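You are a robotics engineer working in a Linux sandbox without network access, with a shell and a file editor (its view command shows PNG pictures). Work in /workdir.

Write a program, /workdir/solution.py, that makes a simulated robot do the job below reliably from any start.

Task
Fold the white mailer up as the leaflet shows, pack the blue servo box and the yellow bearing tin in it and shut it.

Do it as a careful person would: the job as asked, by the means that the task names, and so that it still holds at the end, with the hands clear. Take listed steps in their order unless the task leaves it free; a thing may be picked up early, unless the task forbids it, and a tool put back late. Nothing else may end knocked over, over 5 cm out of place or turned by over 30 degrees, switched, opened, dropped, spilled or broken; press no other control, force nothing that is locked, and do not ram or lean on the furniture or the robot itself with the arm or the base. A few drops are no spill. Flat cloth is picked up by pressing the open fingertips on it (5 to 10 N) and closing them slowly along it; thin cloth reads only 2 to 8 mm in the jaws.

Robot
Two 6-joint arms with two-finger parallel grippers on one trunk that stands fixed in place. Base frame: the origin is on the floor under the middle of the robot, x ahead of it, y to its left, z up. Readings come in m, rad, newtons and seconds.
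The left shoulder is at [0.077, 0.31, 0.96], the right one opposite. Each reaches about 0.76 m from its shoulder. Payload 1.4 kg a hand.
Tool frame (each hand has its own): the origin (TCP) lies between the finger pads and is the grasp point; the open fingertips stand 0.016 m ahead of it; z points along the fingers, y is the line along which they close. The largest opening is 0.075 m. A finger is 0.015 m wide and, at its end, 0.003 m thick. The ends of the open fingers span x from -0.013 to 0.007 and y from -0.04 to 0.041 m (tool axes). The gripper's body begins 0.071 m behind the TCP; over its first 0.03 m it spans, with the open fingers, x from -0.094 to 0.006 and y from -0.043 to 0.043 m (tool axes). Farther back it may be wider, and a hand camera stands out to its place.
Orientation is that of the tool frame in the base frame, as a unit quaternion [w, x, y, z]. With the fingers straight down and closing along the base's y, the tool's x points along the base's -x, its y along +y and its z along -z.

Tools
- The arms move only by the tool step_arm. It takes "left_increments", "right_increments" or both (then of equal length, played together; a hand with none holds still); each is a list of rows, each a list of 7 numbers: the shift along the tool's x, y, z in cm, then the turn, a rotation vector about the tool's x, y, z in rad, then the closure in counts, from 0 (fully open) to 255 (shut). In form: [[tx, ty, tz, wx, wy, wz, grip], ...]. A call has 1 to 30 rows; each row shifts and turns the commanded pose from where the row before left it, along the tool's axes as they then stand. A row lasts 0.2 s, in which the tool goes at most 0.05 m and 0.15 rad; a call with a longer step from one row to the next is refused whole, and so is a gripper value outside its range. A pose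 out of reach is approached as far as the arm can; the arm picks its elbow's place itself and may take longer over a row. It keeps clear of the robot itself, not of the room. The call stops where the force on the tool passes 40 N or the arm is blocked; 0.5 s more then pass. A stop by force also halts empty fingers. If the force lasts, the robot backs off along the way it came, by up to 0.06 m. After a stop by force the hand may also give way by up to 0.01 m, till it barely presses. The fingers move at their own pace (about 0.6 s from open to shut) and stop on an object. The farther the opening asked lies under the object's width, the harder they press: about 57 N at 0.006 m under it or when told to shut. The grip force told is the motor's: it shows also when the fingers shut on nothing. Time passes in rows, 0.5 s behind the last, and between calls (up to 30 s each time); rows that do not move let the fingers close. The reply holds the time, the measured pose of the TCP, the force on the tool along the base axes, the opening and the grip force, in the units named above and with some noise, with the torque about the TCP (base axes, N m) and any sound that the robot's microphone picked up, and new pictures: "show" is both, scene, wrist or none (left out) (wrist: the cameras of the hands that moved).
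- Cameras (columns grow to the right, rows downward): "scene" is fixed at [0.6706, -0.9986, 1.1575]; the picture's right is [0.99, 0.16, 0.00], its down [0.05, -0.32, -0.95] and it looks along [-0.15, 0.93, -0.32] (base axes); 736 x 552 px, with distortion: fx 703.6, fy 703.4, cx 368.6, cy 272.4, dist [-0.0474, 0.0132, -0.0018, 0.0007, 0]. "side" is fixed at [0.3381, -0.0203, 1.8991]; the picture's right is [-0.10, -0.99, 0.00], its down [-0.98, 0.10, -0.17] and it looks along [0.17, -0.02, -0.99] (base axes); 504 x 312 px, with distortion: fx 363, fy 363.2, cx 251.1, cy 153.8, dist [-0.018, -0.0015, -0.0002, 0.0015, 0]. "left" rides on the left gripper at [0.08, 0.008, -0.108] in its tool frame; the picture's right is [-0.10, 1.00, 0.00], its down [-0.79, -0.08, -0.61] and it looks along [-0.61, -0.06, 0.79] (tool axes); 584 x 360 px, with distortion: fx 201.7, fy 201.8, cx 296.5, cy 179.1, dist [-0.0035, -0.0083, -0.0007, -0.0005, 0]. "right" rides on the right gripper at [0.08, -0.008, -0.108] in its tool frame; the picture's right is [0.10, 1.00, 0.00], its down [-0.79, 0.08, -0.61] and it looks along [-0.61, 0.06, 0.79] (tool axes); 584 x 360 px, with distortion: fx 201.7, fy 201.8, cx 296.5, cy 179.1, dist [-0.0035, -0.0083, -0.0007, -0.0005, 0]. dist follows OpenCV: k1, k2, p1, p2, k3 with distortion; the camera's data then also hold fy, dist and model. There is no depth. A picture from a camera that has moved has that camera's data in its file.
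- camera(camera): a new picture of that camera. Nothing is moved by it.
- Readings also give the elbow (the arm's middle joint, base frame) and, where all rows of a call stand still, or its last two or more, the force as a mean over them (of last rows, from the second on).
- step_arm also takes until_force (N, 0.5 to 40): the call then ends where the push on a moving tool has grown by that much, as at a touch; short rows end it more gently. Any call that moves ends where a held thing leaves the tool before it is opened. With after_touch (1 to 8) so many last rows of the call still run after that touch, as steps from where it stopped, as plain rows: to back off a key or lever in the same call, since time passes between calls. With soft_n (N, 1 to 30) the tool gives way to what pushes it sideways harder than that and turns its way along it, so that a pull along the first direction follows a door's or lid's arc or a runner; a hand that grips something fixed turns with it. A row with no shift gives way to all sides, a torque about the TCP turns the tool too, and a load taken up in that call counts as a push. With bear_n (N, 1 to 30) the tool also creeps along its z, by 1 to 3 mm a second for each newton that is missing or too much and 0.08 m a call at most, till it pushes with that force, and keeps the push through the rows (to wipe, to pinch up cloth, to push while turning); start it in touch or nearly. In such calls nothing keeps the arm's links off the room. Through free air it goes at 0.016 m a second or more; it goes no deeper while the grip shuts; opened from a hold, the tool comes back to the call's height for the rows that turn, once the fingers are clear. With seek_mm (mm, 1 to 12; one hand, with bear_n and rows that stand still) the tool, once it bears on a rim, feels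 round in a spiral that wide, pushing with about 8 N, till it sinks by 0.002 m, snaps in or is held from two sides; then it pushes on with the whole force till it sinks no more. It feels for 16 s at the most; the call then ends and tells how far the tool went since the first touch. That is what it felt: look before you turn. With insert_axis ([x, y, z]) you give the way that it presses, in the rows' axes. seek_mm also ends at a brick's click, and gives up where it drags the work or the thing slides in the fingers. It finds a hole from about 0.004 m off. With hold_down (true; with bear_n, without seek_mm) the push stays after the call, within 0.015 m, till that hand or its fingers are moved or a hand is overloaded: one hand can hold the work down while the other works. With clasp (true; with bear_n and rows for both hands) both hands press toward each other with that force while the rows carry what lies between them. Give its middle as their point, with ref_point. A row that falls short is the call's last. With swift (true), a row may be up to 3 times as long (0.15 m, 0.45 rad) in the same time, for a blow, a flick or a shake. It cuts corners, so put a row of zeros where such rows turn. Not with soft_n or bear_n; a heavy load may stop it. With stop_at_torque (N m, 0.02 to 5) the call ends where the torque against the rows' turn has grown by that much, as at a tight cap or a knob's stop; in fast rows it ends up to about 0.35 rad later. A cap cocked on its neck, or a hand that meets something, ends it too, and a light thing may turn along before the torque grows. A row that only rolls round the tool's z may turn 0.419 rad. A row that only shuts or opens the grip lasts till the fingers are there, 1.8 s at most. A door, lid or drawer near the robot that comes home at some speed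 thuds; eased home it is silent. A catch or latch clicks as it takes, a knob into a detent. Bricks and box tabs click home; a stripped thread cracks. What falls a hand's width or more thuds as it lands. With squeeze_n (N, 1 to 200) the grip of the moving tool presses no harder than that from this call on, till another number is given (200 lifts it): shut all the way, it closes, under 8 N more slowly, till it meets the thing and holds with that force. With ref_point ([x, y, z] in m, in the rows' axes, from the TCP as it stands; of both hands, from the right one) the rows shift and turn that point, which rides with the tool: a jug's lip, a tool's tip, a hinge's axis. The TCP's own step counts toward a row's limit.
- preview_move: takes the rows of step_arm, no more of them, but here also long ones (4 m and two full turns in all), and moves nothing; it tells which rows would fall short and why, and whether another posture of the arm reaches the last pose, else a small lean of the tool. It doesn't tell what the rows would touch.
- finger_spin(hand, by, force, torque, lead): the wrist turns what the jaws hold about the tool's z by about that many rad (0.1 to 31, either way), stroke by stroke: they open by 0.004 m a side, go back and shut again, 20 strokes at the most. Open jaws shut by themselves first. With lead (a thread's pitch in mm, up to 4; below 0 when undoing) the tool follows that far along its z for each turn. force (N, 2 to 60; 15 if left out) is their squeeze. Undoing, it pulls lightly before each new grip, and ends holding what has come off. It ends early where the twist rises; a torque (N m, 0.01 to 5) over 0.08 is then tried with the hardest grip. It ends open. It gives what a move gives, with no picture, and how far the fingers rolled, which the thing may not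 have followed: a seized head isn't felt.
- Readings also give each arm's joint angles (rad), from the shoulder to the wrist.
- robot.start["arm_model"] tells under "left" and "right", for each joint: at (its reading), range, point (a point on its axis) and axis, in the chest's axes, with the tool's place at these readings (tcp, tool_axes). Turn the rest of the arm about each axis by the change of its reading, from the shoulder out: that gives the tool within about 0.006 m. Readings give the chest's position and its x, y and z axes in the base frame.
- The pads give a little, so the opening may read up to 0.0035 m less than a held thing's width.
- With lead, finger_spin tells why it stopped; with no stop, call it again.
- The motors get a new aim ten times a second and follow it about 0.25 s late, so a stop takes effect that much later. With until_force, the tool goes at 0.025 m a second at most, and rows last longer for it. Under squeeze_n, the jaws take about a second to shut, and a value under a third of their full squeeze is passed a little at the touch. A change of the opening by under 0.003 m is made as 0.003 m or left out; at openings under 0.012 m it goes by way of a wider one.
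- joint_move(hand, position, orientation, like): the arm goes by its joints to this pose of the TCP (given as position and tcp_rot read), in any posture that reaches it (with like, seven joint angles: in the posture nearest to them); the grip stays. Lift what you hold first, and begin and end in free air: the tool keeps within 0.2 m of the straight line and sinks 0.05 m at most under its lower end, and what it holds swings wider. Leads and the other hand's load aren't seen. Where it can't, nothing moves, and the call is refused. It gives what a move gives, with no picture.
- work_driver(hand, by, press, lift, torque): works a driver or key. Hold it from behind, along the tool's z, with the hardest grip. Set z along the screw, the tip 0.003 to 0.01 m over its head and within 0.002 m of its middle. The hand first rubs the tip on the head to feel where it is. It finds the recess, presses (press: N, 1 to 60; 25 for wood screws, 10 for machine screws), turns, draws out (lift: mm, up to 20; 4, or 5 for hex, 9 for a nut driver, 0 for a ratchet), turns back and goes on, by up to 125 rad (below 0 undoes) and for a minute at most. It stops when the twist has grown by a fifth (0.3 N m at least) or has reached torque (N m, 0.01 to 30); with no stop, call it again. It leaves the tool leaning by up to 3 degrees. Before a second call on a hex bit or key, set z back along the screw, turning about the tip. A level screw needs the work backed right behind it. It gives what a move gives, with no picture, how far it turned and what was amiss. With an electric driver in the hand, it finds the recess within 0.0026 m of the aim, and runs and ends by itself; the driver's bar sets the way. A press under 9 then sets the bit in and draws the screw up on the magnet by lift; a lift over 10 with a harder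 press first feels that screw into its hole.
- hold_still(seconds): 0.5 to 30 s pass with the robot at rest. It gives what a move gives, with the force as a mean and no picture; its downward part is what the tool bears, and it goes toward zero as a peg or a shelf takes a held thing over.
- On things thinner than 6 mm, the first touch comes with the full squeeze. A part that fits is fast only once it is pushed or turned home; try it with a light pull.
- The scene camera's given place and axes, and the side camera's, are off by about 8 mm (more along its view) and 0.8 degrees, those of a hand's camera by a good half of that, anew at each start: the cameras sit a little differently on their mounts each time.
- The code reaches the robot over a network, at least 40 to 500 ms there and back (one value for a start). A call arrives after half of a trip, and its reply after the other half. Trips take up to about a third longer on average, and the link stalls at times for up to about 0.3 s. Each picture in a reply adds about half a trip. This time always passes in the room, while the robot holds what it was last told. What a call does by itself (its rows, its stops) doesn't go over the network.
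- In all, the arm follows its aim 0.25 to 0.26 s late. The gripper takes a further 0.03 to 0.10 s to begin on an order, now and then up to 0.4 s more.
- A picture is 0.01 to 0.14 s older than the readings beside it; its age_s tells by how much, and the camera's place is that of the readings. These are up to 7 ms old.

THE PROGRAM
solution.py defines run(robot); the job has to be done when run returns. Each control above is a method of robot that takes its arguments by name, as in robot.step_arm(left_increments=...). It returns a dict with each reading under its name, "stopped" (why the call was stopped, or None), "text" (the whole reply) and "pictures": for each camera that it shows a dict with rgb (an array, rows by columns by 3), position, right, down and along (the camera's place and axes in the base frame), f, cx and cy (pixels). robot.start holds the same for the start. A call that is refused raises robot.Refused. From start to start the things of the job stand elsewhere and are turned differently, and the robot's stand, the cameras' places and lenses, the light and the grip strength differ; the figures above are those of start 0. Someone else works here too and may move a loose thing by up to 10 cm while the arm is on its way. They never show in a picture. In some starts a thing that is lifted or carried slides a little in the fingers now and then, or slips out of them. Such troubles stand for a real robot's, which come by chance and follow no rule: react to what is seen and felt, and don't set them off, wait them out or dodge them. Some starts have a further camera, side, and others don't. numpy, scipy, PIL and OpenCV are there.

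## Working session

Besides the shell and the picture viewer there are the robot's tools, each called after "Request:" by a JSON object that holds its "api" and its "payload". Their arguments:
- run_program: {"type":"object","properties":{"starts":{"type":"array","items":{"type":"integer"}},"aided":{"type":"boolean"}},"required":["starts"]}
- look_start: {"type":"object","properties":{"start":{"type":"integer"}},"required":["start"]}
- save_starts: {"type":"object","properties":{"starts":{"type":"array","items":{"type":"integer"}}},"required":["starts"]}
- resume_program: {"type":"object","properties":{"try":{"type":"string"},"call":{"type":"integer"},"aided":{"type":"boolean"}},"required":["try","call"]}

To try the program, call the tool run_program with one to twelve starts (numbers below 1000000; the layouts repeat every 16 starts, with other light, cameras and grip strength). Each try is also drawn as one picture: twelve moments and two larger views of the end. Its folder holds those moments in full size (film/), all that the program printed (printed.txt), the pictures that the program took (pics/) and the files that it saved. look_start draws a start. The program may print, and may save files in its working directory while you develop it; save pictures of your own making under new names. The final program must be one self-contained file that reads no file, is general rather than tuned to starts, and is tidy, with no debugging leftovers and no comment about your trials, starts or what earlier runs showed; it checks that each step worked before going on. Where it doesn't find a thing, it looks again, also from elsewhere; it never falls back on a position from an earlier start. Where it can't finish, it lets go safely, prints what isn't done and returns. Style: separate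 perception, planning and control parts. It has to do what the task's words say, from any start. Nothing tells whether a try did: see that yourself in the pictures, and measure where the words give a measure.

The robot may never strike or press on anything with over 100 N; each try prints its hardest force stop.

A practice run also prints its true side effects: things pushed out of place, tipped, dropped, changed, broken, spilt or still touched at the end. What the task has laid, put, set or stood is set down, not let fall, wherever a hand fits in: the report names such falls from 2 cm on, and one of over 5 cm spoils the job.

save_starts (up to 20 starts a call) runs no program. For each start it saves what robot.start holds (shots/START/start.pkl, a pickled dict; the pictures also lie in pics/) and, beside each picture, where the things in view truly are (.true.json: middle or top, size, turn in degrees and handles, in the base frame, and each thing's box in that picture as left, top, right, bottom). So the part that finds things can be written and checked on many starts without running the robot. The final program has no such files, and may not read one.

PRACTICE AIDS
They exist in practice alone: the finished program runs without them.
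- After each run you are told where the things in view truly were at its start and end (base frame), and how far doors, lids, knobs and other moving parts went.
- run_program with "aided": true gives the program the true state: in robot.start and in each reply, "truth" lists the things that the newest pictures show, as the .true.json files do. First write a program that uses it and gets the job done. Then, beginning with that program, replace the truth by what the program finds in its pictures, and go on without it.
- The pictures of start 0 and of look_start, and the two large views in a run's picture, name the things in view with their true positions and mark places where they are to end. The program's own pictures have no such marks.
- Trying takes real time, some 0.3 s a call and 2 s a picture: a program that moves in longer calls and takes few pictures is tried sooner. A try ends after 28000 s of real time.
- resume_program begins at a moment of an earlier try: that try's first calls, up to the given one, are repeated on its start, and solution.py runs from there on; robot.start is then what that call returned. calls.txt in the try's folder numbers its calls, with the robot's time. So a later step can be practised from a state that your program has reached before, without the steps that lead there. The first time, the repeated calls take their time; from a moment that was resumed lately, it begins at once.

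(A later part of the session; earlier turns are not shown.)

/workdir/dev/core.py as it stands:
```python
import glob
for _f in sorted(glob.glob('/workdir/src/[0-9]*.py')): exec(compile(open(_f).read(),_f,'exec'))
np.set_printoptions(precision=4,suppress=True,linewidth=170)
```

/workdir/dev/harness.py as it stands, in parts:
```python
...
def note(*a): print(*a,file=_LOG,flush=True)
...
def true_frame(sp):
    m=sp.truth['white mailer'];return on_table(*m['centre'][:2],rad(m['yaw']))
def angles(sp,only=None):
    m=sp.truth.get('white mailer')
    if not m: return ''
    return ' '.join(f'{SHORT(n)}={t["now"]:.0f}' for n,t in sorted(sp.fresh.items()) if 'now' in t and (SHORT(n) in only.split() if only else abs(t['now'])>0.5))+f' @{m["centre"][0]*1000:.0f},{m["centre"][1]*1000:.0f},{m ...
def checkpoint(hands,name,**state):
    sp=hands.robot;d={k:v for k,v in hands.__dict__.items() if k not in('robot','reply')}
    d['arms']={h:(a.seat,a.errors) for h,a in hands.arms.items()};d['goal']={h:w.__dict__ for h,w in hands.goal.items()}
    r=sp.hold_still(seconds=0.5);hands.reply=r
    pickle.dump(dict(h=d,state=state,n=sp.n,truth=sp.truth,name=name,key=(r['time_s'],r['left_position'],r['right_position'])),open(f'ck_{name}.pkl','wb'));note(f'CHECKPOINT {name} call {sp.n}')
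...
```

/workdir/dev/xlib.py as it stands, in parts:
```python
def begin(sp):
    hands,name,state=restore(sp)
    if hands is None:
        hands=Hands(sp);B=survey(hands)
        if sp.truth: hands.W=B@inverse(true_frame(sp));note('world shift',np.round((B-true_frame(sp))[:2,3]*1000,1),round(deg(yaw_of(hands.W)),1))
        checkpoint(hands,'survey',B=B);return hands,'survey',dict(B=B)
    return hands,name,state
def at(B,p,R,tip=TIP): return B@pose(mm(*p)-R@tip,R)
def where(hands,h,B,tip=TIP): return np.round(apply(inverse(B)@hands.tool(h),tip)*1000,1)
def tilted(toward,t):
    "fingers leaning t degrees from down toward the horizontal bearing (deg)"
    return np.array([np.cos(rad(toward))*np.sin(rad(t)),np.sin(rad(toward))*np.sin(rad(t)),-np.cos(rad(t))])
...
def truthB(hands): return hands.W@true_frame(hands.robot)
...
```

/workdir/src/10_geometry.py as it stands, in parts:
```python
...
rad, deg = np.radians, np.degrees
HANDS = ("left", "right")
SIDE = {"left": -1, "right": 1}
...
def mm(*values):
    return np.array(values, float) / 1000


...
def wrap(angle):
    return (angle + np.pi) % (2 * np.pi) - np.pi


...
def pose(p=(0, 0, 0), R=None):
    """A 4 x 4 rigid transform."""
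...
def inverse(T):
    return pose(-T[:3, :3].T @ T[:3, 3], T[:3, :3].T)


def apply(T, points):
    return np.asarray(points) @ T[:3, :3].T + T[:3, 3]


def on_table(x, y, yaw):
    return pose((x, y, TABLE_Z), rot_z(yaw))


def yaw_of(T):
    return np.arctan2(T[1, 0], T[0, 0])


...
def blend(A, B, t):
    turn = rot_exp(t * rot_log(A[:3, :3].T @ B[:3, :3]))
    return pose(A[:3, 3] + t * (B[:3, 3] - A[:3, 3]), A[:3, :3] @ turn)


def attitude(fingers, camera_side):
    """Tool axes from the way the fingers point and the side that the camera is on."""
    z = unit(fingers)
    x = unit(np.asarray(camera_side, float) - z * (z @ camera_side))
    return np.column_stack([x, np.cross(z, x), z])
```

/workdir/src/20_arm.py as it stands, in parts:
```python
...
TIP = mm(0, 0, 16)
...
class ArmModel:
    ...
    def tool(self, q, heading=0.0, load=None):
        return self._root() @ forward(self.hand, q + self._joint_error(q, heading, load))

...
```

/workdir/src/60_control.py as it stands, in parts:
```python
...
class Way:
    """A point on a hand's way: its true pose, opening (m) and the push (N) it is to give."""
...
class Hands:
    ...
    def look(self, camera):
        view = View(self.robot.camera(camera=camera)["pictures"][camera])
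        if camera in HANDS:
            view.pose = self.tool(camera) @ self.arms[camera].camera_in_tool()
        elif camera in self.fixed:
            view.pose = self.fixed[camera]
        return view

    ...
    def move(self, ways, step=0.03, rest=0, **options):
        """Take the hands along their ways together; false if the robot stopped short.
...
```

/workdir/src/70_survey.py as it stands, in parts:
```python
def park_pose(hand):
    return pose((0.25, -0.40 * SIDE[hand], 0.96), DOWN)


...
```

```bash
cd /workdir; cat src/60_control.py src/70_survey.py; cat dev/mk dev/lg dev/harness.py dev/xlib.py 2>/dev/null
```

```text
# ======================================================================================
# Control
# ======================================================================================

def read_pose(reply, hand):
    w, x, y, z = reply[f"{hand}_tcp_rot"]
    return pose(reply[f"{hand}_position"], Rotation.from_quat([x, y, z, w]).as_matrix())


class Way:
    """A point on a hand's way: its true pose, opening (m) and the push (N) it is to give."""

    def __init__(self, tool, opening=None, push=(0, 0, 0)):
        self.tool, self.opening, self.push = tool, opening, np.asarray(push, float)


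class Hands:
    """Moves both hands in true poses, making up for the joints' errors and friction."""

    ROWS_PER_CALL = 30

    def __init__(self, robot):
        self.robot, self.reply = robot, robot.start
        self.cameras = list(robot.start["pictures"])
        self.arms, self.command, self.goal, self.aim, self.heading = {}, {}, {}, {}, {}
        for hand in HANDS:
            tool = read_pose(self.reply, hand)
            seat = inverse(tool) @ View(robot.start["pictures"][hand]).pose
            self.arms[hand] = ArmModel(hand, seat)
            self.command[hand] = tool
            self.goal[hand] = Way(tool, self.reply[f"{hand}_gripper_width"])
            self.aim[hand], self.heading[hand] = self.joints(hand), np.zeros(6)
        self.friction = {hand: JOINT_FRICTION.copy() for hand in HANDS}
        self.fixed = {}

    def joints(self, hand):
        return backward(hand, read_pose(self.reply, hand))

    def tool(self, hand):
        """Where the hand truly is."""
        q = self.joints(hand)
        flex = JOINT_FLEX * joint_load(hand, q, self.goal[hand].push)
        return self.arms[hand].tool(q - flex, self.heading[hand])

    def width(self, hand):
        return self.reply[f"{hand}_gripper_width"]

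    def recalibrated(self):
        """Restate the hands' goals after their models have changed."""
        for hand in HANDS:
            self.goal[hand].tool = self.arms[hand].tool(self.aim[hand], self.heading[hand])

    def look(self, camera):
        view = View(self.robot.camera(camera=camera)["pictures"][camera])
        if camera in HANDS:
            view.pose = self.tool(camera) @ self.arms[camera].camera_in_tool()
        elif camera in self.fixed:
            view.pose = self.fixed[camera]
        return view

    def _rows(self, hand, way):
        """The increments that take the command to one point of a way."""
        arm = self.arms[hand]
        q = arm.joints(way.tool, self.heading[hand])
        if joint_room(q) < -0.02:
            raise Unfinished(f"the {hand} hand cannot reach {np.round(way.tool[:3, 3], 3)}")
        self.heading[hand] = np.clip(self.heading[hand] + (q - self.aim[hand]) / 0.002, -1, 1)
        self.aim[hand], self.goal[hand] = q, way
        lead = self.friction[hand] * self.heading[hand]
        lead += joint_load(hand, q, way.push) * (1 / JOINT_STIFFNESS + JOINT_FLEX)
        return self._row_to(hand, q + lead)

    def _row_to(self, hand, q):
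        target = forward(hand, np.clip(q, JOINT_LOW + 0.003, JOINT_HIGH - 0.003))
        step = inverse(self.command[hand]) @ target
        shift, turn = step[:3, 3], rot_log(step[:3, :3])
        part = min(1, 0.048 / (np.linalg.norm(shift) + 1e-9), 0.145 / (np.linalg.norm(turn) + 1e-9))
        self.command[hand] = self.command[hand] @ nudge(part * np.concatenate([shift, turn]))
        closure = int(round(255 * np.clip(1 - self.goal[hand].opening / OPENING, 0, 1)))
        return [*map(float, 100 * part * shift), *map(float, part * turn), closure]

    def _send(self, rows, **options):
        self.reply = self.robot.step_arm(**{f"{h}_increments": r for h, r in rows.items()}, **options)
        if self.reply["stopped"] or "out of reach" in self.reply["text"]:
            for hand in rows:
                self.command[hand] = read_pose(self.reply, hand)
                self.aim[hand], self.heading[hand] = self.joints(hand), np.zeros(6)
                self.goal[hand] = Way(self.tool(hand), self.goal[hand].opening)
            return False
        return True

    def move(self, ways, step=0.03, rest=0, **options):
        """Take the hands along their ways together; false if the robot stopped short.

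        ways: {hand: a pose, a Way or a list of them}; step: the longest row (m).
        """
        ways = {h: [w if isinstance(w, Way) else Way(w) for w in (v if isinstance(v, list) else [v])]
                for h, v in ways.items()}
        dense = {hand: [self.goal[hand]] for hand in ways}
        turn_step = min(0.11, 6 * step)
        for k in range(max(map(len, ways.values()))):
            legs = {h: (dense[h][-1], v[min(k, len(v) - 1)]) for h, v in ways.items()}
            gaps = np.array([gap(a.tool, b.tool) for a, b in legs.values()])
            count = max(1, int(np.ceil((gaps / [step, turn_step]).max() - 1e-6)))
            for hand, (a, b) in legs.items():
                opening = a.opening if b.opening is None else b.opening
                dense[hand] += [Way(blend(a.tool, b.tool, t), opening, a.push + t * (b.push - a.push))
                                for t in np.arange(1, count + 1) / count]
        dense = {hand: way[1:] + way[-1:] * rest for hand, way in dense.items()}
        for hand, way in dense.items():
            for point in way:
                if not self.arms[hand].reaches(point.tool, -0.02):
                    raise Unfinished(f"the {hand} hand cannot reach {np.round(point.tool[:3, 3], 3)}")
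        for first in range(0, len(next(iter(dense.values()))), self.ROWS_PER_CALL):
            rows = {hand: [self._rows(hand, point) for point in way[first:first + self.ROWS_PER_CALL]]
                    for hand, way in dense.items()}
            if not self._send(rows, **options):
                return False
        return True

    def settle(self, *hands, within=0.0012, tries=3):
        """Nudge hands in free air till their fingertips are at their goals."""
        for _ in range(tries):
            rows = {}
            for hand in hands:
                q, aim = self.joints(hand), self.aim[hand]
                off = apply(forward(hand, q), TIP) - apply(forward(hand, aim), TIP)
                if np.linalg.norm(off) > within:
                    wrong = np.abs(aim - q) > 0.0012
                    self.heading[hand][wrong] = np.sign(aim - q)[wrong]
                    now = backward(hand, self.command[hand])
                    pull = self.heading[hand] * np.maximum(self.friction[hand],
                                                           (now - q) * self.heading[hand])
                    rows[hand] = [self._row_to(hand, np.where(wrong, aim + pull, now))]
            if not rows:
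                return
            self._send(rows)


def park_pose(hand):
    return pose((0.25, -0.40 * SIDE[hand], 0.96), DOWN)


def survey_poses(hand, blank, count, start):
    """Varied poses from which a hand's camera sees the blank, each reachable from the last."""
    chance = np.random.default_rng(0)
    middle = apply(blank, mm(0, 30, 0))
    poses, last = [], start
    for _ in range(20000):
        p = middle + [chance.uniform(-0.13, 0.08), chance.uniform(-0.13, 0.13), chance.uniform(0.06, 0.16)]
        bearing = np.arctan2(*(p - arm_root(hand))[1::-1])
        lean, swing = chance.uniform(-45, 20), chance.uniform(-45, 45)
        roll = chance.uniform(20, 95) * (-1)**len(poses)
        tool = pose(p, rot_z(bearing) @ rot_y(rad(lean)) @ rot_x(rad(swing)) @ rot_z(rad(roll)) @ DOWN)
        eye, sight = apply(tool, mm(80, 0, -108)), tool[:3, :3] @ [-0.45, 0, 0.89]
        spot = eye + sight * (TABLE_Z - eye[2]) / min(sight[2], -0.1)
        low = apply(tool, [mm(-95, -70, -55), mm(-95, 70, -55), mm(100, 0, -110)])[:, 2].min()
        if sight[2] > -0.7 or np.linalg.norm(spot - middle) > 0.08 or low < TABLE_Z + 0.06 or p[0] > 0.52:
            continue
        if all(joint_room(backward(hand, blend(last, tool, t))) > 0.08 for t in np.linspace(0.1, 1, 10)):
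            poses.append(tool)
            last = tool
            if len(poses) == count:
                break
    return poses


def survey(hands):
    """Find the flat blank and learn from it where hands and cameras truly are."""
    hands.move({hand: Way(park_pose(hand), OPENING) for hand in HANDS})
    fixed = {name: hands.look(name) for name in hands.cameras if name not in HANDS}
    blank, _ = search_blank(fixed.values())
    records, fingertips = [], {}
    for hand in HANDS:
        views, lags = [], []
        hover = pose((0.33, -0.2 * SIDE[hand], 0.9), DOWN)
        hands.move({hand: hover})
        for tool in survey_poses(hand, blank, 8, hover):
            hands.move({hand: tool}, rest=1)
            view = hands.look(hand)
            seen = Sighting(view, search_blank([view], blank)[0])
            views.append(view)
            if seen.count:
                records.append((hand, hands.joints(hand), hands.heading[hand].copy(), seen, 0))
            lags.append((backward(hand, hands.command[hand]) - hands.joints(hand)) * hands.heading[hand])
        hands.friction[hand] = (np.median(lags, 0) + JOINT_FRICTION) / 2
        note("friction", hand, np.round(deg(np.median(lags, 0)), 2), np.round(deg(np.std(lags, 0)), 2))
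        fingertips[hand] = (views[0], find_fingertips(views, hands.arms[hand].seat))
        hands.move({hand: [hover, park_pose(hand)]})
    (blank,), misfits = calibrate(hands.arms, records, fingertips, [blank])
    note("misfits", np.round(misfits, 1))
    hands.recalibrated()
    for name, view in fixed.items():
        seen = Sighting(view, search_blank([view])[0])
        if seen.count:
            hands.fixed[name] = blank @ seen.camera
    return blank


#!/bin/bash
# dev/mk experiment.py : build a development solution.py
cd /workdir; cat src/[0-9]*.py dev/harness.py dev/xlib.py $1 > solution.py; python3 -m py_compile solution.py
#!/bin/bash
d=$(ls -d /workdir/runs/* | sort -V | tail -1); sed 's/  */ /g;s/\[ /[/g' $d/log.txt | cut -c1-${1:-200}
# development only
import pickle,glob,os,time,traceback
np.set_printoptions(precision=4,suppress=True,linewidth=170)
_LOG=open('log.txt','w');SHOTS=[]
def note(*a): print(*a,file=_LOG,flush=True)
SHORT=lambda n:''.join(w[0] for w in n.replace('white mailer ','').split()).upper()
class Spy:
    def __init__(s,robot): s.r=robot;s.start=robot.start;s.n=0;s.Refused=robot.Refused;s.last=robot.start;s.truth={};s.tag='';s._tr(robot.start)
    def _tr(s,r):
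        t=r.get('truth')
        if isinstance(t,dict): t=t['things']
        s.fresh={x['name']:x for x in t or []};s.truth.update(s.fresh)
    def __getattr__(s,name):
        f=getattr(s.r,name)
        def g(**k):
            r=f(**k);s.n+=1;s._tr(r)
            if 'time_s' in r: s.last=r
            extra=[l for l in r['text'].split('\n') if l and not any(l.startswith(k) for k in('left_','right_','chest','time_s','left joints allow','right joints allow','taken'))]
            if extra or r['stopped']: note('  #%d'%s.n,r['stopped'] or '',*extra)
            return r
        return g
_look=Hands.look
def _look2(self,camera,tag=None):
    v=_look(self,camera);sp=self.robot
    SHOTS.append(dict(tag=f'{camera} {sp.tag if tag is None else tag} #{sp.n}',cam=camera,pic=dict(rgb=v.rgb,position=v.pose[:3,3],right=v.pose[:3,0],down=v.pose[:3,1],along=v.pose[:3,2],f=v.focal[0],fy=v.focal[1],cx=v.centre[0],cy=v.centre[1],dist=v.distortion),truth=dict(sp.fresh),tools={h:self.tool(h) for h in HANDS},widths={h:self.width(h) for h in HANDS},joints={h:self.joints(h) for h in HANDS},W=getattr(self,'W',None)))
    return v
Hands.look=_look2
def true_frame(sp):
    m=sp.truth['white mailer'];return on_table(*m['centre'][:2],rad(m['yaw']))
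def angles(sp,only=None):
    m=sp.truth.get('white mailer')
    if not m: return ''
    return ' '.join(f'{SHORT(n)}={t["now"]:.0f}' for n,t in sorted(sp.fresh.items()) if 'now' in t and (SHORT(n) in only.split() if only else abs(t['now'])>0.5))+f' @{m["centre"][0]*1000:.0f},{m["centre"][1]*1000:.0f},{m["yaw"]:.0f}'+(f' tilt {m["tilt"]}' if m.get('tilt') else '')
def checkpoint(hands,name,**state):
    sp=hands.robot;d={k:v for k,v in hands.__dict__.items() if k not in('robot','reply')}
    d['arms']={h:(a.seat,a.errors) for h,a in hands.arms.items()};d['goal']={h:w.__dict__ for h,w in hands.goal.items()}
    r=sp.hold_still(seconds=0.5);hands.reply=r
    pickle.dump(dict(h=d,state=state,n=sp.n,truth=sp.truth,name=name,key=(r['time_s'],r['left_position'],r['right_position'])),open(f'ck_{name}.pkl','wb'));note(f'CHECKPOINT {name} call {sp.n}')
def restore(sp):
    r=sp.start
    if r['time_s']==0: return None,None,None
    best=None
    for f in glob.glob('/workdir/runs/*/ck_*.pkl'):
        c=pickle.load(open(f,'rb'));k=c['key'];e=abs(k[0]-r['time_s'])*0.001+np.abs(np.r_[k[1],k[2]]-np.r_[r['left_position'],r['right_position']]).sum()-1e-14*os.path.getmtime(f)
        if best is None or e<best[0]: best=(e,c,f)
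    e,c,f=best;note('resumed',f,round(e,4))
    h=Hands.__new__(Hands);h.__dict__.update(c['h']);h.robot=sp;h.reply=r;sp.n=c['n'];sp.truth={**c['truth'],**sp.truth}
    for k in HANDS:
        a=ArmModel(k,h.arms[k][0]);a.errors=h.arms[k][1];h.arms[k]=a;h.goal[k]=Way(**h.goal[k])
    return h,c['name'],c['state']
def run(robot):
    sp=Spy(robot);t=time.time()
    try: main(sp)
    except Exception: note(traceback.format_exc()[-900:])
    finally:
        note('calls',sp.n,'real',round(time.time()-t));pickle.dump(SHOTS,open('shots.pkl','wb'))
def begin(sp):
    hands,name,state=restore(sp)
    if hands is None:
        hands=Hands(sp);B=survey(hands)
        if sp.truth: hands.W=B@inverse(true_frame(sp));note('world shift',np.round((B-true_frame(sp))[:2,3]*1000,1),round(deg(yaw_of(hands.W)),1))
        checkpoint(hands,'survey',B=B);return hands,'survey',dict(B=B)
    return hands,name,state
def at(B,p,R,tip=TIP): return B@pose(mm(*p)-R@tip,R)
def where(hands,h,B,tip=TIP): return np.round(apply(inverse(B)@hands.tool(h),tip)*1000,1)
def tilted(toward,t):
    "fingers leaning t degrees from down toward the horizontal bearing (deg)"
    return np.array([np.cos(rad(toward))*np.sin(rad(t)),np.sin(rad(toward))*np.sin(rad(t)),-np.cos(rad(t))])
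def flat(b): return np.array([np.cos(rad(b)),np.sin(rad(b)),0])
def truthB(hands): return hands.W@true_frame(hands.robot)
def now(sp,n): return sp.truth['white mailer '+n]['now']
```

```bash
cd /workdir; cat src/40_perception.py; cat dev/x.py dev/design.py dev/mont.py
```

```text
# ======================================================================================
# Perception
# ======================================================================================

class View:
    """A picture with its lens and the camera's pose (x right, y down, z along)."""

    def __init__(self, picture):
        self.rgb = np.ascontiguousarray(picture["rgb"])
        u, _, v = np.linalg.svd(np.array([picture[k] for k in ("right", "down", "along")], float).T)
        self.pose = pose(picture["position"], u @ v)
        self.focal = np.array([picture["f"], picture.get("fy", picture["f"])], float)
        self.centre = np.array([picture["cx"], picture["cy"]], float)
        self.distortion = np.array(picture.get("dist", np.zeros(5)), float)
        self.size = np.array(self.rgb.shape[1::-1])
        colour = self.rgb.astype(np.float32)
        self.grey = gaussian_filter(colour.mean(2), 0.7)
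        self.blue = gaussian_filter(np.log(colour[..., 2] + 15), 0.7)
        self.paleness = gaussian_filter(np.log((colour[..., 2] + 8) / (colour[..., 0] + 8)), 1.0)
        dark = (self.grey < 0.42 * np.percentile(self.grey, 85)).astype(np.uint8)
        self.dark = cv2.morphologyEx(dark, cv2.MORPH_OPEN, np.ones((5, 5), np.uint8))

    def project(self, points, camera=None):
        """Pixels of points; those behind the camera land far outside the picture."""
        camera = self.pose if camera is None else camera
        local = (points - camera[:3, 3]) @ camera[:3, :3]
        depth = np.maximum(local[..., 2], 1e-4)
        x, y = local[..., 0] / depth, local[..., 1] / depth
        k1, k2, p1, p2, k3 = self.distortion
        r2 = np.minimum(x * x + y * y, 1.2 * ((self.size / 2 / self.focal)**2).sum())
        scale = 1 + r2 * (k1 + r2 * (k2 + r2 * k3))
        xc, yc = np.clip(x, -2, 2), np.clip(y, -2, 2)
        bent = np.stack([x * scale + 2 * p1 * xc * yc + p2 * (r2 + 2 * xc * xc),
                         y * scale + p1 * (r2 + 2 * yc * yc) + 2 * p2 * xc * yc], -1)
        return bent * self.focal + self.centre

    def inside(self, pixels, border=3):
        return ((pixels > border) & (pixels < self.size - 1 - border)).all(-1)

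    def rays(self, pixels):
        lens = np.array([[self.focal[0], 0, self.centre[0]], [0, self.focal[1], self.centre[1]],
                         [0, 0, 1]])
        flat = cv2.undistortPoints(np.asarray(pixels, float).reshape(-1, 1, 2), lens,
                                   self.distortion).reshape(-1, 2)
        return np.column_stack([flat, np.ones(len(flat))]) @ self.pose[:3, :3].T

    def on_plane(self, pixels, z):
        rays, eye = self.rays(pixels), self.pose[:3, 3]
        return eye + rays * ((z - eye[2]) / np.minimum(rays[:, 2], -1e-3))[:, None]


def sample(image, pixels, order=1):
    return map_coordinates(image, [pixels[..., 1], pixels[..., 0]], order=order, mode="nearest")


def search_blank(views, near=None):
    """The flat blank's rough place on the table by its shape, and how well it matches."""
    cell, half = 0.004, 75
    centre, reach = ((0.42, 0.0), (80, 110)) if near is None else (near[:2, 3], (36, 36))
    xs, ys = (c + cell * np.arange(-r - half, r + half + 1) for c, r in zip(centre, reach))
    table = np.stack([*np.meshgrid(xs, ys), np.full((len(ys), len(xs)), TABLE_Z + BOARD)], -1)
    evidence = np.zeros(table.shape[:2], np.float32)
    for view in views:
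        pixels = view.project(table)
        seen = view.inside(pixels) & (sample(view.dark, pixels, 0) == 0)
        pale = sample(view.paleness, pixels)
        if seen.sum() > 500:
            wood = np.percentile(pale[seen], 25)
            white = max(np.percentile(pale[seen], 97), wood + 0.2)
            evidence += seen * np.clip((pale - (wood + white) / 2) * 3 / (white - wood), -1, 1)
    evidence = np.clip(evidence, -1, 1).astype(np.float32)
    x, y = np.meshgrid(*[cell * np.arange(-half, half + 1)] * 2)
    mask = blank_mask(x, y).astype(np.float32)
    template = (2 * mask - 1) * np.abs(mask - gaussian_filter(mask, 4))
    template /= np.abs(template).sum()
    yaws = np.arange(-180, 180, 3.0) if near is None else deg(yaw_of(near)) + np.arange(-45, 46, 1.5)
    best = (-1.0, None)
    for yaw in yaws:
        turn = cv2.getRotationMatrix2D((half, half), -yaw, 1)
        scores = cv2.matchTemplate(evidence, cv2.warpAffine(template, turn, template.shape),
                                   cv2.TM_CCORR)
        _, score, _, (i, j) = cv2.minMaxLoc(scores)
        if score > best[0]:
            best = (score, on_table(xs[i + half], ys[j + half], rad(yaw)))
    return best[1], best[0]


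RIM, RIM_NORMALS = blank_rim()


def strongest_step(steps, offsets):
    """For each row of a filter's answers the place of its peak, between samples, and its height."""
    k = np.clip(steps.argmax(1), 1, len(offsets) - 2)
    a, b, c = (steps[np.arange(len(k)), k + d] for d in (-1, 0, 1))
    fraction = np.clip(0.5 * (a - c) / np.minimum(a - 2 * b + c, -1e-9), -1, 1)
    return offsets[k] + fraction * (offsets[1] - offsets[0]), b


class Sighting:
    """A camera's pose in the flat blank's frame, fitted to the rim in one picture."""

    def __init__(self, view, blank):
        start, shift = inverse(blank) @ view.pose, np.zeros(6)
        hidden = cv2.dilate(view.dark, np.ones((7, 7), np.uint8))
        along = np.cross([0, 0, 1], RIM_NORMALS)

        def camera(v):
            return pose(start[:3, 3] + v[:3], rot_exp(v[3:]) @ start[:3, :3])

        self.count = 0
        for radius in (14, 10, 7, 5, 3, 3):
            pixels = view.project(RIM, camera(shift))
            tangent = view.project(RIM + 0.001 * along, camera(shift)) - pixels
            normal = np.column_stack([-tangent[:, 1], tangent[:, 0]])
            normal /= np.linalg.norm(normal, axis=1)[:, None] + 1e-9
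            offsets = np.arange(-radius - 0.5, radius + 0.6, 0.5)
            profile = sample(view.paleness if radius > 5 else view.blue,
                             pixels[:, None] + offsets[None, :, None] * normal[:, None])
            offset, height = strongest_step(profile[:, :-2] - profile[:, 2:], offsets[1:-1])
            found = pixels + offset[:, None] * normal
            use = (height > 0.035) & view.inside(found) & (sample(hidden, found, 0) == 0)
            if use.sum() < 40:
                return

            def misfit(v):
                off = ((view.project(RIM[use], camera(v)) - found[use]) * normal[use]).sum(1)
                return np.concatenate([off, 20 * v[:3], 4 * v[3:]])

            fit = least_squares(misfit, shift, loss="cauchy", f_scale=max(0.5, radius / 5),
                                x_scale=0.01, max_nfev=12)
            shift = fit.x
        close = np.abs(fit.fun[:-6]) < 0.8
        if close.mean() > 0.7:
            self.count = close.sum()
        self.camera = camera(shift)
        self.covariance = 0.35 * np.linalg.inv(fit.jac.T @ fit.jac)

    def misfit(self, camera, slack=0.0):
        """How far another pose of the camera lies from the sighting, in standard deviations."""
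        off = np.concatenate([camera[:3, 3] - self.camera[:3, 3],
                              rot_log(camera[:3, :3] @ self.camera[:3, :3].T)])
        spread = self.covariance + np.diag([0.0004 + slack] * 3 + [0.0015 + 3 * slack] * 3)**2
        return np.linalg.solve(np.linalg.cholesky(spread), off)


FINGERTIP_CORNERS = np.array([mm(6.0, -38.8, 14.0), mm(6.0, 38.8, 14.0)])


def find_fingertips(views, seat):
    """The pixels of the open fingertips, which stay dark in all pictures of a hand's camera."""
    brightest = np.max([v.rgb.mean(2) / np.percentile(v.grey, 85) for v in views], 0)
    found = []
    for u, v in views[0].project(FINGERTIP_CORNERS, seat).astype(int) - 20:
        window = cv2.resize(brightest[v:v + 48, u:u + 41].astype(np.float32), None, fx=5, fy=5,
                            interpolation=cv2.INTER_CUBIC)
        level = (np.percentile(window[-50:], 8) + np.median(window[:60])) / 2
        count, labels, stats, _ = cv2.connectedComponentsWithStats((window < level).astype(np.uint8))
        rows, columns = np.nonzero(labels == 1 + stats[1:, 4].argmax()) if count > 1 else ([0], [0])
        top = np.min(rows)
        if top < 3:
            return None
        found.append([u + (columns[rows < top + 8].mean() + 0.5) / 5 - 0.5, v + top / 5 - 0.5])
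    return np.array(found)


def calibrate(arms, records, fingertips, places):
    """Fit the arms' errors and the blank's places to the sightings of the flat blank.

    A record is (hand, joints, heading, sighting, index into places). Returns the places
    and each record's misfit.
    """
    loads = [weight_load(hand, q) for hand, q, *_ in records]

    def unpack(x):
        for k, hand in enumerate(HANDS):
            arms[hand].errors = x[36 * k:36 * k + 36].reshape(6, 6) * ArmModel.SPREAD
        return [on_table(*v) for v in 0.01 * x[72:].reshape(-1, 3)]

    def sighting_misfits(x):
        blanks = unpack(x)
        seats = {hand: arms[hand].camera_in_tool() for hand in HANDS}
        return [seen.misfit(inverse(blanks[k]) @ arms[hand].tool(q, heading, load) @ seats[hand])
                for (hand, q, heading, seen, k), load in zip(records, loads)]

    def misfit(x):
        parts = sighting_misfits(x)
        for hand, (view, pixels) in fingertips.items():
            seat = arms[hand].camera_in_tool()
            parts.append((view.project(FINGERTIP_CORNERS, seat) - pixels).ravel() / 0.25)
        off = np.concatenate(parts)
        return np.concatenate([off / (1 + (off / 4)**2)**0.25, x[:72]])

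    start = np.concatenate([(arms[hand].errors / ArmModel.SPREAD).ravel() for hand in HANDS]
                           + [100 * np.array([*T[:2, 3], yaw_of(T)]) for T in places])
    x = least_squares(misfit, start, max_nfev=10, ftol=1e-4).x
    return unpack(x), [np.linalg.norm(m) for m in sighting_misfits(x)]


def drag(hands,hand,B,B2,roll):
    R=attitude([0,0,-1],flat(roll));grip=inverse(B)@at(B,(0,0,3),R)
    hands.move({hand:Way(at(B,(0,0,70),R),0.06)});hands.move({hand:at(B,(0,0,10),R)})
    hands.move({hand:Way(B@grip,push=(0,0,-6))},step=0.004,rest=1)
    hands.move({hand:[Way(blend(B,B2,t)@grip,push=(0,0,-6)) for t in np.linspace(0,1,5)[1:]]},step=0.02,rest=2)
    hands.move({hand:[at(B2,(0,0,10),R),at(B2,(0,0,80),R)]})
def main(sp):
    hands,name,S=begin(sp);B=S['B']
    Q=on_table(0.40,-0.08,0)
    drag(hands,'right',B,Q,-110);note(angles(sp))
    hands.move({'right':park_pose('right')})
    checkpoint(hands,'Q',B=truthB(hands))
    B=truthB(hands);note(B[:3,3],deg(yaw_of(B)))
    RL=attitude(tilted(-90,25),[-1,0,0]);R=attitude([0,0,-1],[-1,0,0]);X=25
    def st(tag): note(tag,where(hands,'left',B),where(hands,'right',B),np.round(B[:3,:3].T@hands.reply['right_contact_force'],1),angles(sp))
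    def W(y,z,P=(0,0,0),R=R): return Way(at(B,(X,y,z),R),0,push=B[:3,:3]@P)
    def H(fy,z=4.5,fz=-14): return Way(at(B,(X,35,z),RL),0,push=B[:3,:3]@(0,fy,fz))
    hands.move({'left':[H(0,70,0),H(0,12,0)],'right':[W(-128,60),W(-128,10)]})
    hands.move({'left':H(0),'right':W(-128,0,(0,0,-1))},step=0.003,rest=1);st('down')
    hands.move({'left':H(-4),'right':W(-120,0,(0,6,-2))},step=0.003,rest=1);st('in')
    TH=(10,20,30,40,50)
    hands.move({'left':[H(-4*np.cos(rad(t))) for t in TH],'right':[W(-60-60*np.cos(rad(t)),60*np.sin(rad(t)),(0,6*np.cos(rad(t))-2*np.sin(rad(t)),2*np.cos(rad(t))-6*np.sin(rad(t)))) for t in TH]},step=0.02);st('up')
    hands.move({'left':H(0),'right':W(-135,40)},step=0.01,rest=1);st('free')
    hands.look('right');hands.look('scene')
"""offline clearance checks"""
from core import *
from scipy.spatial import cKDTree
def _ring(x0,x1,y0,y1,s,d=5):
    nx,ny=max(2,int(abs(x1-x0)/d)+1),max(2,int(abs(y1-y0)/d)+1)
    X,Y=np.linspace(x0,x1,nx),np.linspace(y0,y1,ny)
    return [(x,y,s) for x in X for y in(y0,y1)]+[(x,y,s) for x in(x0,x1) for y in Y]
_S=[0,10,25,50,66,75];_X=[-6,-13,-26,-52,-94,-94];_T=[4,5,9,20,25,25]
FINGER=np.array([p for s in np.arange(0,76,3) for p in _ring(np.interp(s,_S,_X),6.5,0,np.interp(s,_S,_T),s,4)],float)
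BODY=[p for s in(70,77,85,92,100) for p in _ring(-94,8,-48,48,s,7)]+[(x,y,s) for s in(70,100) for x in range(-90,8,10) for y in range(-40,41,10)]
BODY+=[(-44+30*np.cos(a),30*np.sin(a),s) for s in range(100,215,9) for a in np.arange(0,6.28,.3)]
BODY+=[p for s in(112,120,128,137,145) for p in _ring(72,105,-20,20,s,7)]+[p for s in(122,138) for p in _ring(-15,72,-10,10,s,7)]
BODY=np.array(BODY,float)
def _tool(P): return np.c_[P[:,0],P[:,1],16-P[:,2]]/1000
def cloud(hand,T,w):
    "world points, distance from the tip"
    F=np.vstack([FINGER*[1,s,1]+[0,s*w*500,0] for s in(1,-1)]);P=np.vstack([F,BODY]);out=[apply(T,_tool(P))];s=[P[:,2]]
    q=backward(hand,T);_,pts,ax=arm_chain(hand,q)
    out5=ax[4]*-SIDE[hand]
    for a,b,r in((pts[4]+0.03*out5,pts[4]+0.10*out5,.034),(pts[4]+0.06*out5,pts[3],.034),(pts[3],pts[2],.036)):
        u=unit(b-a);v=unit(np.cross(u,[.3,.2,1]));c=np.array([a+t*(b-a)+r*(np.cos(k)*v+np.sin(k)*np.cross(u,v)) for t in np.linspace(0,1,int(np.linalg.norm(b-a)/.015)+2) for k in np.arange(0,6.28,.5)])
        out.append(c);s.append(np.full(len(c),300))
    return np.vstack(out),np.concatenate(s),joint_room(q)
def panel_dist(P,name,T):
    L=apply(inverse(T),P)*1000;O=np.array(PANELS[name][3],float);A=O;Bv=np.roll(O,-1,0)-O
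    d=L[:,None,:2]-A;t=np.clip((d*Bv).sum(2)/((Bv**2).sum(1)+1e-9),0,1);e=np.linalg.norm(d-t[...,None]*Bv,axis=2).min(1)
    cross=((A[:,1]>L[:,None,1])!=(A[:,1]+Bv[:,1]>L[:,None,1]))&(L[:,None,0]<A[:,0]+Bv[:,0]*(L[:,None,1]-A[:,1])/(Bv[:,1]+1e-12))
    e[cross.sum(1)%2==1]=0
    return np.hypot(e,np.abs(L[:,2]-1.5))-1.5
def clearance(B,ang,tools,contact=(),tip=14):
    """tools {hand:(T,opening)}; contact: names that the fingertips may touch. Returns {what:mm}"""
    poses=panel_poses({k:rad(v) for k,v in ang.items()});out={};C={}
    for h,(T,w) in tools.items():
        P,s,room=cloud(h,T,w);C[h]=P;out[h[0]+':reach']=deg(room)*3
        out[h[0]+':table']=(P[s>tip,2].min()-TABLE_Z)*1000
        out[h[0]+':shelf']=np.maximum(P[:,0]-0.16,np.maximum(P[:,2]-0.9,0.8-P[:,2])).min()*1000
        for n in PANELS:
            Tn=B@poses[n];O=np.array(PANELS[n][3]);c=apply(Tn,np.r_[O.mean(0),0]/1000)
            m=np.linalg.norm(P-c,axis=1)<np.linalg.norm(O-O.mean(0),axis=1).max()/1000+0.03
            if n in contact: m&=s>tip
            if m.any(): out[h[0]+':'+n]=panel_dist(P[m],n,Tn).min()+(4 if n in contact else 0)
    if len(C)==2: out['hands']=cKDTree(C['left']).query(C['right'],distance_upper_bound=0.06)[0].min()*1000-12
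    return out
def worst(c,n=3,below=12): return ', '.join(f'{k} {v:.0f}' for k,v in sorted(c.items(),key=lambda kv:kv[1])[:n] if v<below)
def draw(B,ang,tools,size=420,span=0.62):
    poses=panel_poses({k:rad(v) for k,v in ang.items()});ims=[]
    for (u,v),c in(((0,1),(0,.04)),((0,2),(0,.2)),((1,2),(.04,.2))):
        im=np.full((size,size,3),255,np.uint8);px=lambda P:np.c_[size/2+(P[:,u]-c[0])*size/span,size/2-(P[:,v]-c[1])*size/span].astype(np.int32)
        for h,(T,w) in tools.items():
            p=px(apply(inverse(B),cloud(h,T,w)[0]));p=p[((p>=0)&(p<size)).all(1)];im[p[:,1],p[:,0]]=(255,0,0) if h=='left' else (0,130,0)
        for n in PANELS: O=np.array(PANELS[n][3])/1000;cv2.polylines(im,[px(apply(poses[n],np.c_[O,np.full(len(O),.0015)]))],True,(0,0,0),1)
        ims.append(im)
    return np.hstack(ims)
import sys,cv2,numpy as np,glob,pickle
def mont(ims,cols,w,out='/tmp/a.png',labels=None):
    h=max(int(i.shape[0]*w/i.shape[1]) for i in ims);T=[]
    for k,i in enumerate(ims):
        t=np.zeros((h,w,3),np.uint8);hh=int(i.shape[0]*w/i.shape[1]);t[:hh]=cv2.resize(i,(w,hh),interpolation=cv2.INTER_AREA if w<i.shape[1] else cv2.INTER_CUBIC)
        if labels: cv2.putText(t,str(labels[k]),(4,16),0,0.5,(255,40,40),1,cv2.LINE_AA)
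        T.append(t)
    while len(T)%cols: T.append(np.zeros_like(T[0]))
    cv2.imwrite(out,np.vstack([np.hstack(T[i:i+cols]) for i in range(0,len(T),cols)])[...,::-1])
def last(): return sorted(glob.glob('/workdir/runs/*'),key=lambda s:int(s.split('/')[-1].split('_')[0]))[-1]
if __name__=='__main__':
    S=pickle.load(open(last()+'/shots.pkl','rb'))
    idx=eval(sys.argv[3]) if len(sys.argv)>3 else range(len(S))
    mont([S[i]['pic']['rgb'] for i in idx],int(sys.argv[1]),int(sys.argv[2]),labels=[f'{i} {S[i]["tag"]}' for i in idx])
```

View /workdir/start0/pics/000_scene.png

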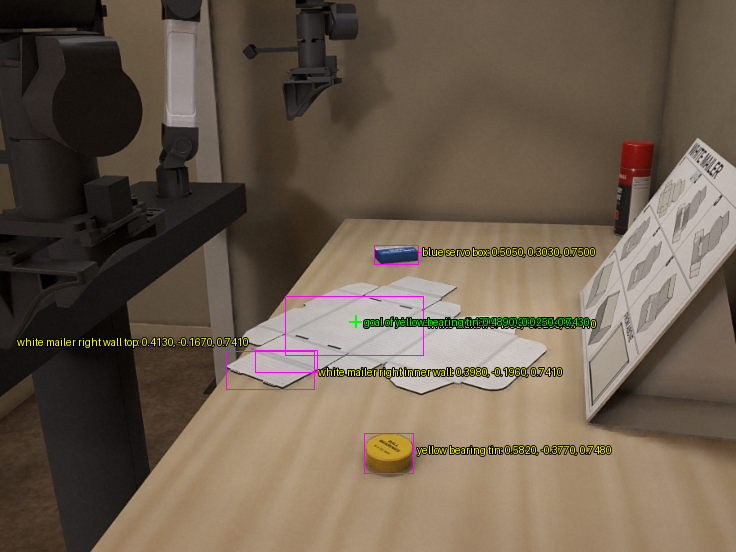

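```bash
cd /workdir; cat runs/019_start2/log.txt | cut -c1-250; ls runs/019_start2 runs/019_start2/*/ | head -50; python3 -c "
import json;d=json.load(open('shots/2/pics/000_scene.true.json'));print(json.dumps(d)[:6000])"
```

```text
resumed /workdir/runs/008_start2/ck_survey.pkl 0.0004
 @423,-20,-66
CHECKPOINT Q call 47
[ 0.41  -0.025  0.74 ] -67.13890237652573
Traceback (most recent call last):
  File "solution.py", line 767, in run
    try: main(sp)
         ~~~~^^^^
  File "solution.py", line 803, in main
    hands.move({'left':[H(0,70,0),H(0,12,0)],'right':[W(-128,60),W(-128,10)]})
    ~~~~~~~~~~^^^^^^^^^^^^^^^^^^^^^^^^^^^^^^^^^^^^^^^^^^^^^^^^^^^^^^^^^^^^^^^^
  File "solution.py", line 628, in move
    raise Unfinished(f"the {hand} hand cannot reach {np.round(point.tool[:3, 3], 3)}")
<run_path>.Unfinished: the left hand cannot reach [0.42  0.044 0.849]

calls 47 real 19
runs/019_start2:
calls.txt
ck_Q.pkl
film
film.png
log.txt
printed.txt
shots.pkl
solution.py

runs/019_start2/film/:
00_91s.png
01_91s.png
02_97s.png
03_97s.png
04_97s.png
05_102s.png
06_102s.png
07_109s.png
08_109s.png
09_109s.png
10_113s.png
11_113s.png
{"time_s": 0.0, "things": [{"name": "white mailer", "centre": [0.41, 0.05, 0.741], "size": [0.196, 0.113, 0.003], "yaw": -77.0, "tilt": 0, "foot_top_z": [0.74, 0.743], "box": [279, 300, 384, 342]}, {"name": "blue servo box", "centre": [0.467, 0.336, 0.75], "size": [0.075, 0.046, 0.02], "yaw": -33.0, "tilt": 0, "foot_top_z": [0.74, 0.76], "box": [297, 265, 335, 281]}, {"name": "white mailer inside", "top": [0.414, 0.051, 0.743], "size": [0.152, 0.086], "yaw": -77.0}, {"name": "yellow bearing tin", "centre": [0.488, -0.346, 0.748], "size": [0.049, 0.049, 0.016], "yaw": 44.0, "tilt": 0, "foot_top_z": [0.74, 0.756], "box": [450, 385, 487, 411]}, {"name":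 "white mailer right front ear", "centre": [0.354, -0.086, 0.741], "handles": [[0.362, -0.104, 0.741]], "moves": "turns", "axis": [-0.98, -0.22, 0.0], "pivot": [0.346, -0.062, 0.741], "now": -0.0, "shut_open": [90.0, 0.0], "box": [298, 341, 341, 356]}, {"name": "white mailer right outer wall", "centre": [0.438, -0.075, 0.741], "moves": "turns", "axis": [-0.98, -0.22, 0.0], "pivot": [0.432, -0.046, 0.741], "now": -0.0, "shut_open": [90.0, 0.0], "box": [329, 328, 405, 353]}, {"name": "white mailer right wall top", "centre": [0.445, -0.107, 0.741], "moves": "turns", "axis": [-0.98, -0.22, 0.0], "pivot": [0.445, -0.103, 0.741], "now": 0.0, "shut_open": [90.0, 0.0], "box": [349, 338, 404, 353]}, {"name": "white mailer right inner wall", "centre": [0.453, -0.138, 0.741], "handles": [[0.457, -0.159, 0.741]], "moves": "turns", "axis": [-0.98, -0.22, 0.0], "pivot": [0.446, -0.11, 0.741], "now": 0.0, "shut_open": [90.0, 0.0], "box": [350, 340, 424, 366]}, {"name": "white mailer front wall", "centre": [0.326, 0.031, 0.741], "moves": "turns", "axis": [-0.22, 0.98, 0.0], "pivot": [0.355, 0.037, 0.741], "now": 0.0, "shut_open": [90.0, 0.0], "box": [250, 310, 328, 348]}, {"name": "white mailer right back ear", "centre": [0.519, -0.048, 0.741], "handles": [[0.519, -0.068, 0.741]], "moves": "turns", "axis": [-0.98, -0.22, 0.0], "pivot": [0.515, -0.023, 0.741], "now": 0.0, "shut_open": [90.0, 0.0], "box": [385, 322, 419, 337]}, {"name": "white mailer back wall", "centre": [0.494, 0.069, 0.741], "moves": "turns", "axis": [0.22, -0.98, 0.0], "pivot": [0.465, 0.062, 0.741], "now": -0.0, "shut_open": [90.0, 0.0], "box": [330, 295, 411, 328]}, {"name": "white mailer left front ear", "centre": [0.301, 0.148, 0.741], "handles": [[0.3, 0.168, 0.741]], "moves": "turns", "axis": [0.98, 0.22, 0.0],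 "pivot": [0.304, 0.123, 0.741], "now": -0.0, "shut_open": [90.0, 0.0], "box": [246, 303, 277, 316]}, {"name": "white mailer left outer wall", "centre": [0.381, 0.175, 0.741], "moves": "turns", "axis": [0.98, 0.22, 0.0], "pivot": [0.388, 0.146, 0.741], "now": -0.0, "shut_open": [90.0, 0.0], "box": [265, 292, 329, 311]}, {"name": "white mailer right lid wing", "centre": [0.601, -0.018, 0.741], "handles": [[0.617, -0.035, 0.741]], "moves": "turns", "axis": [-0.98, -0.22, 0.0], "pivot": [0.594, 0.002, 0.741], "now": 0.0, "shut_open": [90.0, 0.0], "box": [409, 310, 462, 324]}, {"name": "white mailer left inner wall", "centre": [0.367, 0.238, 0.741], "handles": [[0.362, 0.259, 0.741]], "moves": "turns", "axis": [0.98, 0.22, 0.0], "pivot": [0.373, 0.21, 0.741], "now": 0.0, "shut_open": [90.0, 0.0], "box": [255, 286, 312, 302]}, {"name": "white mailer left wall top", "centre": [0.374, 0.207, 0.741], "moves": "turns", "axis": [0.98, 0.22, 0.0], "pivot": [0.375, 0.203, 0.741], "now": 0.0, "shut_open": [90.0, 0.0], "box": [265, 292, 313, 302]}]}
```

```bash
cd /workdir; cat >> dev/xlib.py <<'EOF'

def drag2(hands,B,B2,press=5):
    turn=wrap(yaw_of(B2)-yaw_of(B));n=int(np.ceil(abs(turn)/rad(80)+1e-9))
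    for k in range(n):
        A,C=blend(B,B2,k/n),blend(B,B2,(k+1)/n);M=blend(A,C,0.5)
        R={h:attitude(tilted(60*SIDE[h],22),[-1,0,0]) for h in HANDS}
        spot={h:apply(inverse(M),M[:3,3]+mm(-10,-95*SIDE[h],3)) for h in HANDS}
        def W(h,T,up,f): return Way(pose(apply(T,spot[h])+mm(0,0,up)-R[h]@TIP,R[h]),0,(0,0,-f))
        hands.move({h:[W(h,A,70,0),W(h,A,10,0)] for h in HANDS})
        hands.move({h:W(h,A,1.5,press) for h in HANDS},step=0.004,rest=1)
        hands.move({h:[W(h,blend(A,C,t),1.5,press) for t in np.linspace(0,1,7)[1:]] for h in HANDS},step=0.02,rest=1)
        hands.move({h:[W(h,C,10,0),W(h,C,70,0)] for h in HANDS});note('drag',angles(hands.robot))
EOF
cat > dev/x.py <<'EOF'
def main(sp):
    hands,name,S=begin(sp);B=S['B']
    Q=on_table(0.40,-0.08,0)
    drag2(hands,B,Q)
    checkpoint(hands,'Q',B=truthB(hands))
    B=truthB(hands);note(B[:3,3],deg(yaw_of(B)))
    RL=attitude(tilted(-70,25),[-1,0,0]);R=attitude([0,0,-1],[-1,0,0]);X=0
    def st(tag): note(tag,where(hands,'left',B),where(hands,'right',B),np.round(B[:3,:3].T@hands.reply['right_contact_force'],1),angles(sp))
    def W(y,z,P=(0,0,0),R=R): return Way(at(B,(X+25,y,z),R),0,push=B[:3,:3]@P)
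    def H(fy,z=4.5,fz=-14): return Way(at(B,(X+25,15,z),RL),0,push=B[:3,:3]@(0,fy,fz))
    hands.move({'left':[H(0,70,0),H(0,12,0)],'right':[W(-128,60),W(-128,10)]})
    hands.move({'left':H(0),'right':W(-128,0,(0,0,-1))},step=0.003,rest=1);st('down')
    hands.move({'left':H(-4),'right':W(-120,0,(0,6,-2))},step=0.003,rest=1);st('in')
    TH=(10,20,30,40,50)
    hands.move({'left':[H(-4*np.cos(rad(t))) for t in TH],'right':[W(-60-60*np.cos(rad(t)),60*np.sin(rad(t)),(0,6*np.cos(rad(t))-2*np.sin(rad(t)),2*np.cos(rad(t))-6*np.sin(rad(t)))) for t in TH]},step=0.02);st('up')
    hands.move({'left':H(0),'right':W(-135,40)},step=0.01,rest=1);st('free')
    hands.look('right');hands.look('scene')
EOF
dev/mk dev/x.py
```

```text
(no output)
```

Request:
{"api": "resume_program", "payload": {"try": "008_start2", "call": 40, "aided": true}}

```text
start 2: the program ran to its end; ended at 116 s after 12 calls; force stops 0; side effects: parcel is still touched; picture: runs/020_start2/film.png
truly, at the start (base frame, m): white mailer middle [0.41, 0.05, 0.741], turned -77.0 degrees; blue servo box middle [0.467, 0.336, 0.75], turned -33.0 degrees; white mailer inside top [0.414, 0.051, 0.743], turned -77.0 degrees; yellow bearing tin middle [0.488, -0.346, 0.748], turned 44.0 degrees; white mailer right front ear middle [0.354, -0.086, 0.741], turned to -0.0 degrees (shut 90.0, open 0.0); white mailer right outer wall middle [0.438, -0.075, 0.741], turned to -0.0 degrees (shut 90.0, open 0.0); white mailer right wall top middle [0.445, -0.107, 0.741], turned to 0.0 degrees (shut 90.0, open 0.0); white mailer right inner wall middle [0.453, -0.138, 0.741], turned to 0.0 degrees (shut 90.0, open 0.0); white mailer front wall middle [0.326, 0.031, 0.741], turned to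 0.0 degrees (shut 90.0, open 0.0); white mailer right back ear middle [0.519, -0.048, 0.741], turned to 0.0 degrees (shut 90.0, open 0.0); white mailer back wall middle [0.494, 0.069, 0.741], turned to -0.0 degrees (shut 90.0, open 0.0); white mailer left front ear middle [0.301, 0.148, 0.741], turned to -0.0 degrees (shut 90.0, open 0.0); white mailer left outer wall middle [0.381, 0.175, 0.741], turned to -0.0 degrees (shut 90.0, open 0.0); white mailer right lid wing middle [0.601, -0.018, 0.741], turned to 0.0 degrees (shut 90.0, open 0.0); white mailer left inner wall middle [0.367, 0.238, 0.741], turned to 0.0 degrees (shut 90.0, open 0.0); white mailer left wall top middle [0.374, 0.207, 0.741], turned to 0.0 degrees (shut 90.0, open 0.0)
truly, at the end (base frame, m): white mailer middle [0.412, -0.034, 0.741], turned -39.0 degrees; blue servo box middle [0.467, 0.336, 0.75], turned -33.0 degrees; white mailer inside top [0.415, -0.031, 0.743], turned -39.0 degrees; yellow bearing tin middle [0.488, -0.346, 0.748], turned 44.0 degrees; white mailer back wall middle [0.467, 0.032, 0.742], turned to 0.1 degrees (shut 90.0, open 0.0); white mailer front wall middle [0.358, -0.101, 0.741], turned to 0.0 degrees (shut 90.0, open 0.0); white mailer right outer wall middle [0.511, -0.115, 0.742], turned to 0.1 degrees (shut 90.0, open 0.0); white mailer right front ear middle [0.451, -0.176, 0.742], turned to 0.3 degrees (shut 90.0, open 0.0); white mailer right back ear middle [0.559, -0.045, 0.742], turned to 0.1 degrees (shut 90.0, open 0.0); white mailer right wall top middle [0.537, -0.136, 0.742], turned to -0.0 degrees (shut 90.0, open 0.0); white mailer left outer wall middle [0.313, 0.046, 0.742], turned to 0.1 degrees (shut 90.0, open 0.0); white mailer lid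 middle [0.52, 0.098, 0.742], turned to 0.1 degrees (shut 90.0, open 0.0); white mailer left back ear middle [0.373, 0.107, 0.742], turned to 0.1 degrees (shut 90.0, open 0.0); white mailer left front ear middle [0.266, -0.024, 0.742], turned to 0.1 degrees (shut 90.0, open 0.0); white mailer right lid wing middle [0.605, 0.03, 0.742], turned to 0.2 degrees (shut 90.0, open 0.0); white mailer right inner wall middle [0.562, -0.156, 0.742], turned to -0.0 degrees (shut 90.0, open 0.0)
truly, parts that move: white mailer right front ear turns from 90 (shut) to 0 (open) degrees: -0 at the start, -0 to 0.3 on the way, 0.3 at the end; white mailer right outer wall turns from 90 (shut) to 0 (open) degrees: -0 at the start, -0 to 0.1 on the way, 0.1 at the end; white mailer right wall top turns from 90 (shut) to 0 (open) degrees: 0 at the start, 0 to 0 on the way, -0 at the end; white mailer right inner wall turns from 90 (shut) to 0 (open) degrees: 0 at the start, 0 to 0 on the way, -0 at the end; white mailer front wall turns from 90 (shut) to 0 (open) degrees: 0 at the start, 0 to 0 on the way, 0 at the end; white mailer right back ear turns from 90 (shut) to 0 (open) degrees: 0 at the start, 0 to 0.1 on the way, 0.1 at the end; white mailer back wall turns from 90 (shut) to 0 (open) degrees: -0 at the start, -0 to 0.1 on the way, 0.1 at the end; white mailer left front ear turns from 90 (shut) to 0 (open) degrees: -0 at the start, -0 to 0.1 on the way, 0.1 at the end
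```

```bash
cd /workdir; dev/lg
```

```text
resumed /workdir/runs/008_start2/ck_survey.pkl 0.0004
drag @412,-35,-39
CHECKPOINT Q call 45
[0.3987 -0.0398 0.74 ] -40.13890237652573
down [23.1 16.4 7.8] [23.3 -131.1 0.2] [0.5 -1.3 4.3] @412,-35,-39
in [23.4 15.4 7.7] [27.9 -118.5 0.6] [-0. -9.3 4.3] @412,-34,-39
up [23.2 15. 7.5] [29.8 -85.7 43.9] [-0.9 -0.1 -0.2] @412,-34,-39
free [23. 15.6 7.8] [25.8 -134.2 39.7] [1.3 1.6 -1. ] @412,-34,-39
calls 52 real 42
```

```bash
cd /workdir; cat > dev/x.py <<'EOF'
def main(sp):
    hands,name,S=begin(sp);B=S['B']
    hands.move({'left':park_pose('left')})
    s=-1
    for press,step,opening,lean in((5,.02,0,0),(15,.02,0,0),(5,.004,0,0),(15,.004,0,0),(8,.02,0,25),(8,.02,0,25),(8,.02,.06,0),(8,.02,.02,25),(8,.02,.02,25)):
        B=truthB(hands);R=attitude(tilted(90,lean),[-1,0,0]);p=B[:3,3]+mm(0,0,3+2*(lean>0)+(opening*500*np.sin(rad(lean))))
        def W(dy,up,f): return Way(pose(p+mm(0,dy,up)-R@TIP,R),opening,(0,0,-f))
        hands.move({'right':[W(0,25,0),W(0,6,0)]})
        hands.move({'right':W(0,0,press)},step=0.004,rest=1)
        a=apply(hands.tool('right'),TIP);b=true_frame(sp)[:3,3];f0=hands.reply['right_contact_force']
        hands.move({'right':W(60*s,0,press)},step=step,rest=1)
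        a2=apply(hands.tool('right'),TIP)
        note(press,step,opening,lean,s,'finger',np.round((a2-a)*1000,1),'z',round((a2[2]-.74)*1000,1),'blank',np.round((true_frame(sp)[:3,3]-b)*1000),f0,hands.reply['right_contact_force'],angles(sp))
        hands.move({'right':W(60*s,25,0)});s=-s
EOF
dev/mk dev/x.py
```

```text
(no output)
```

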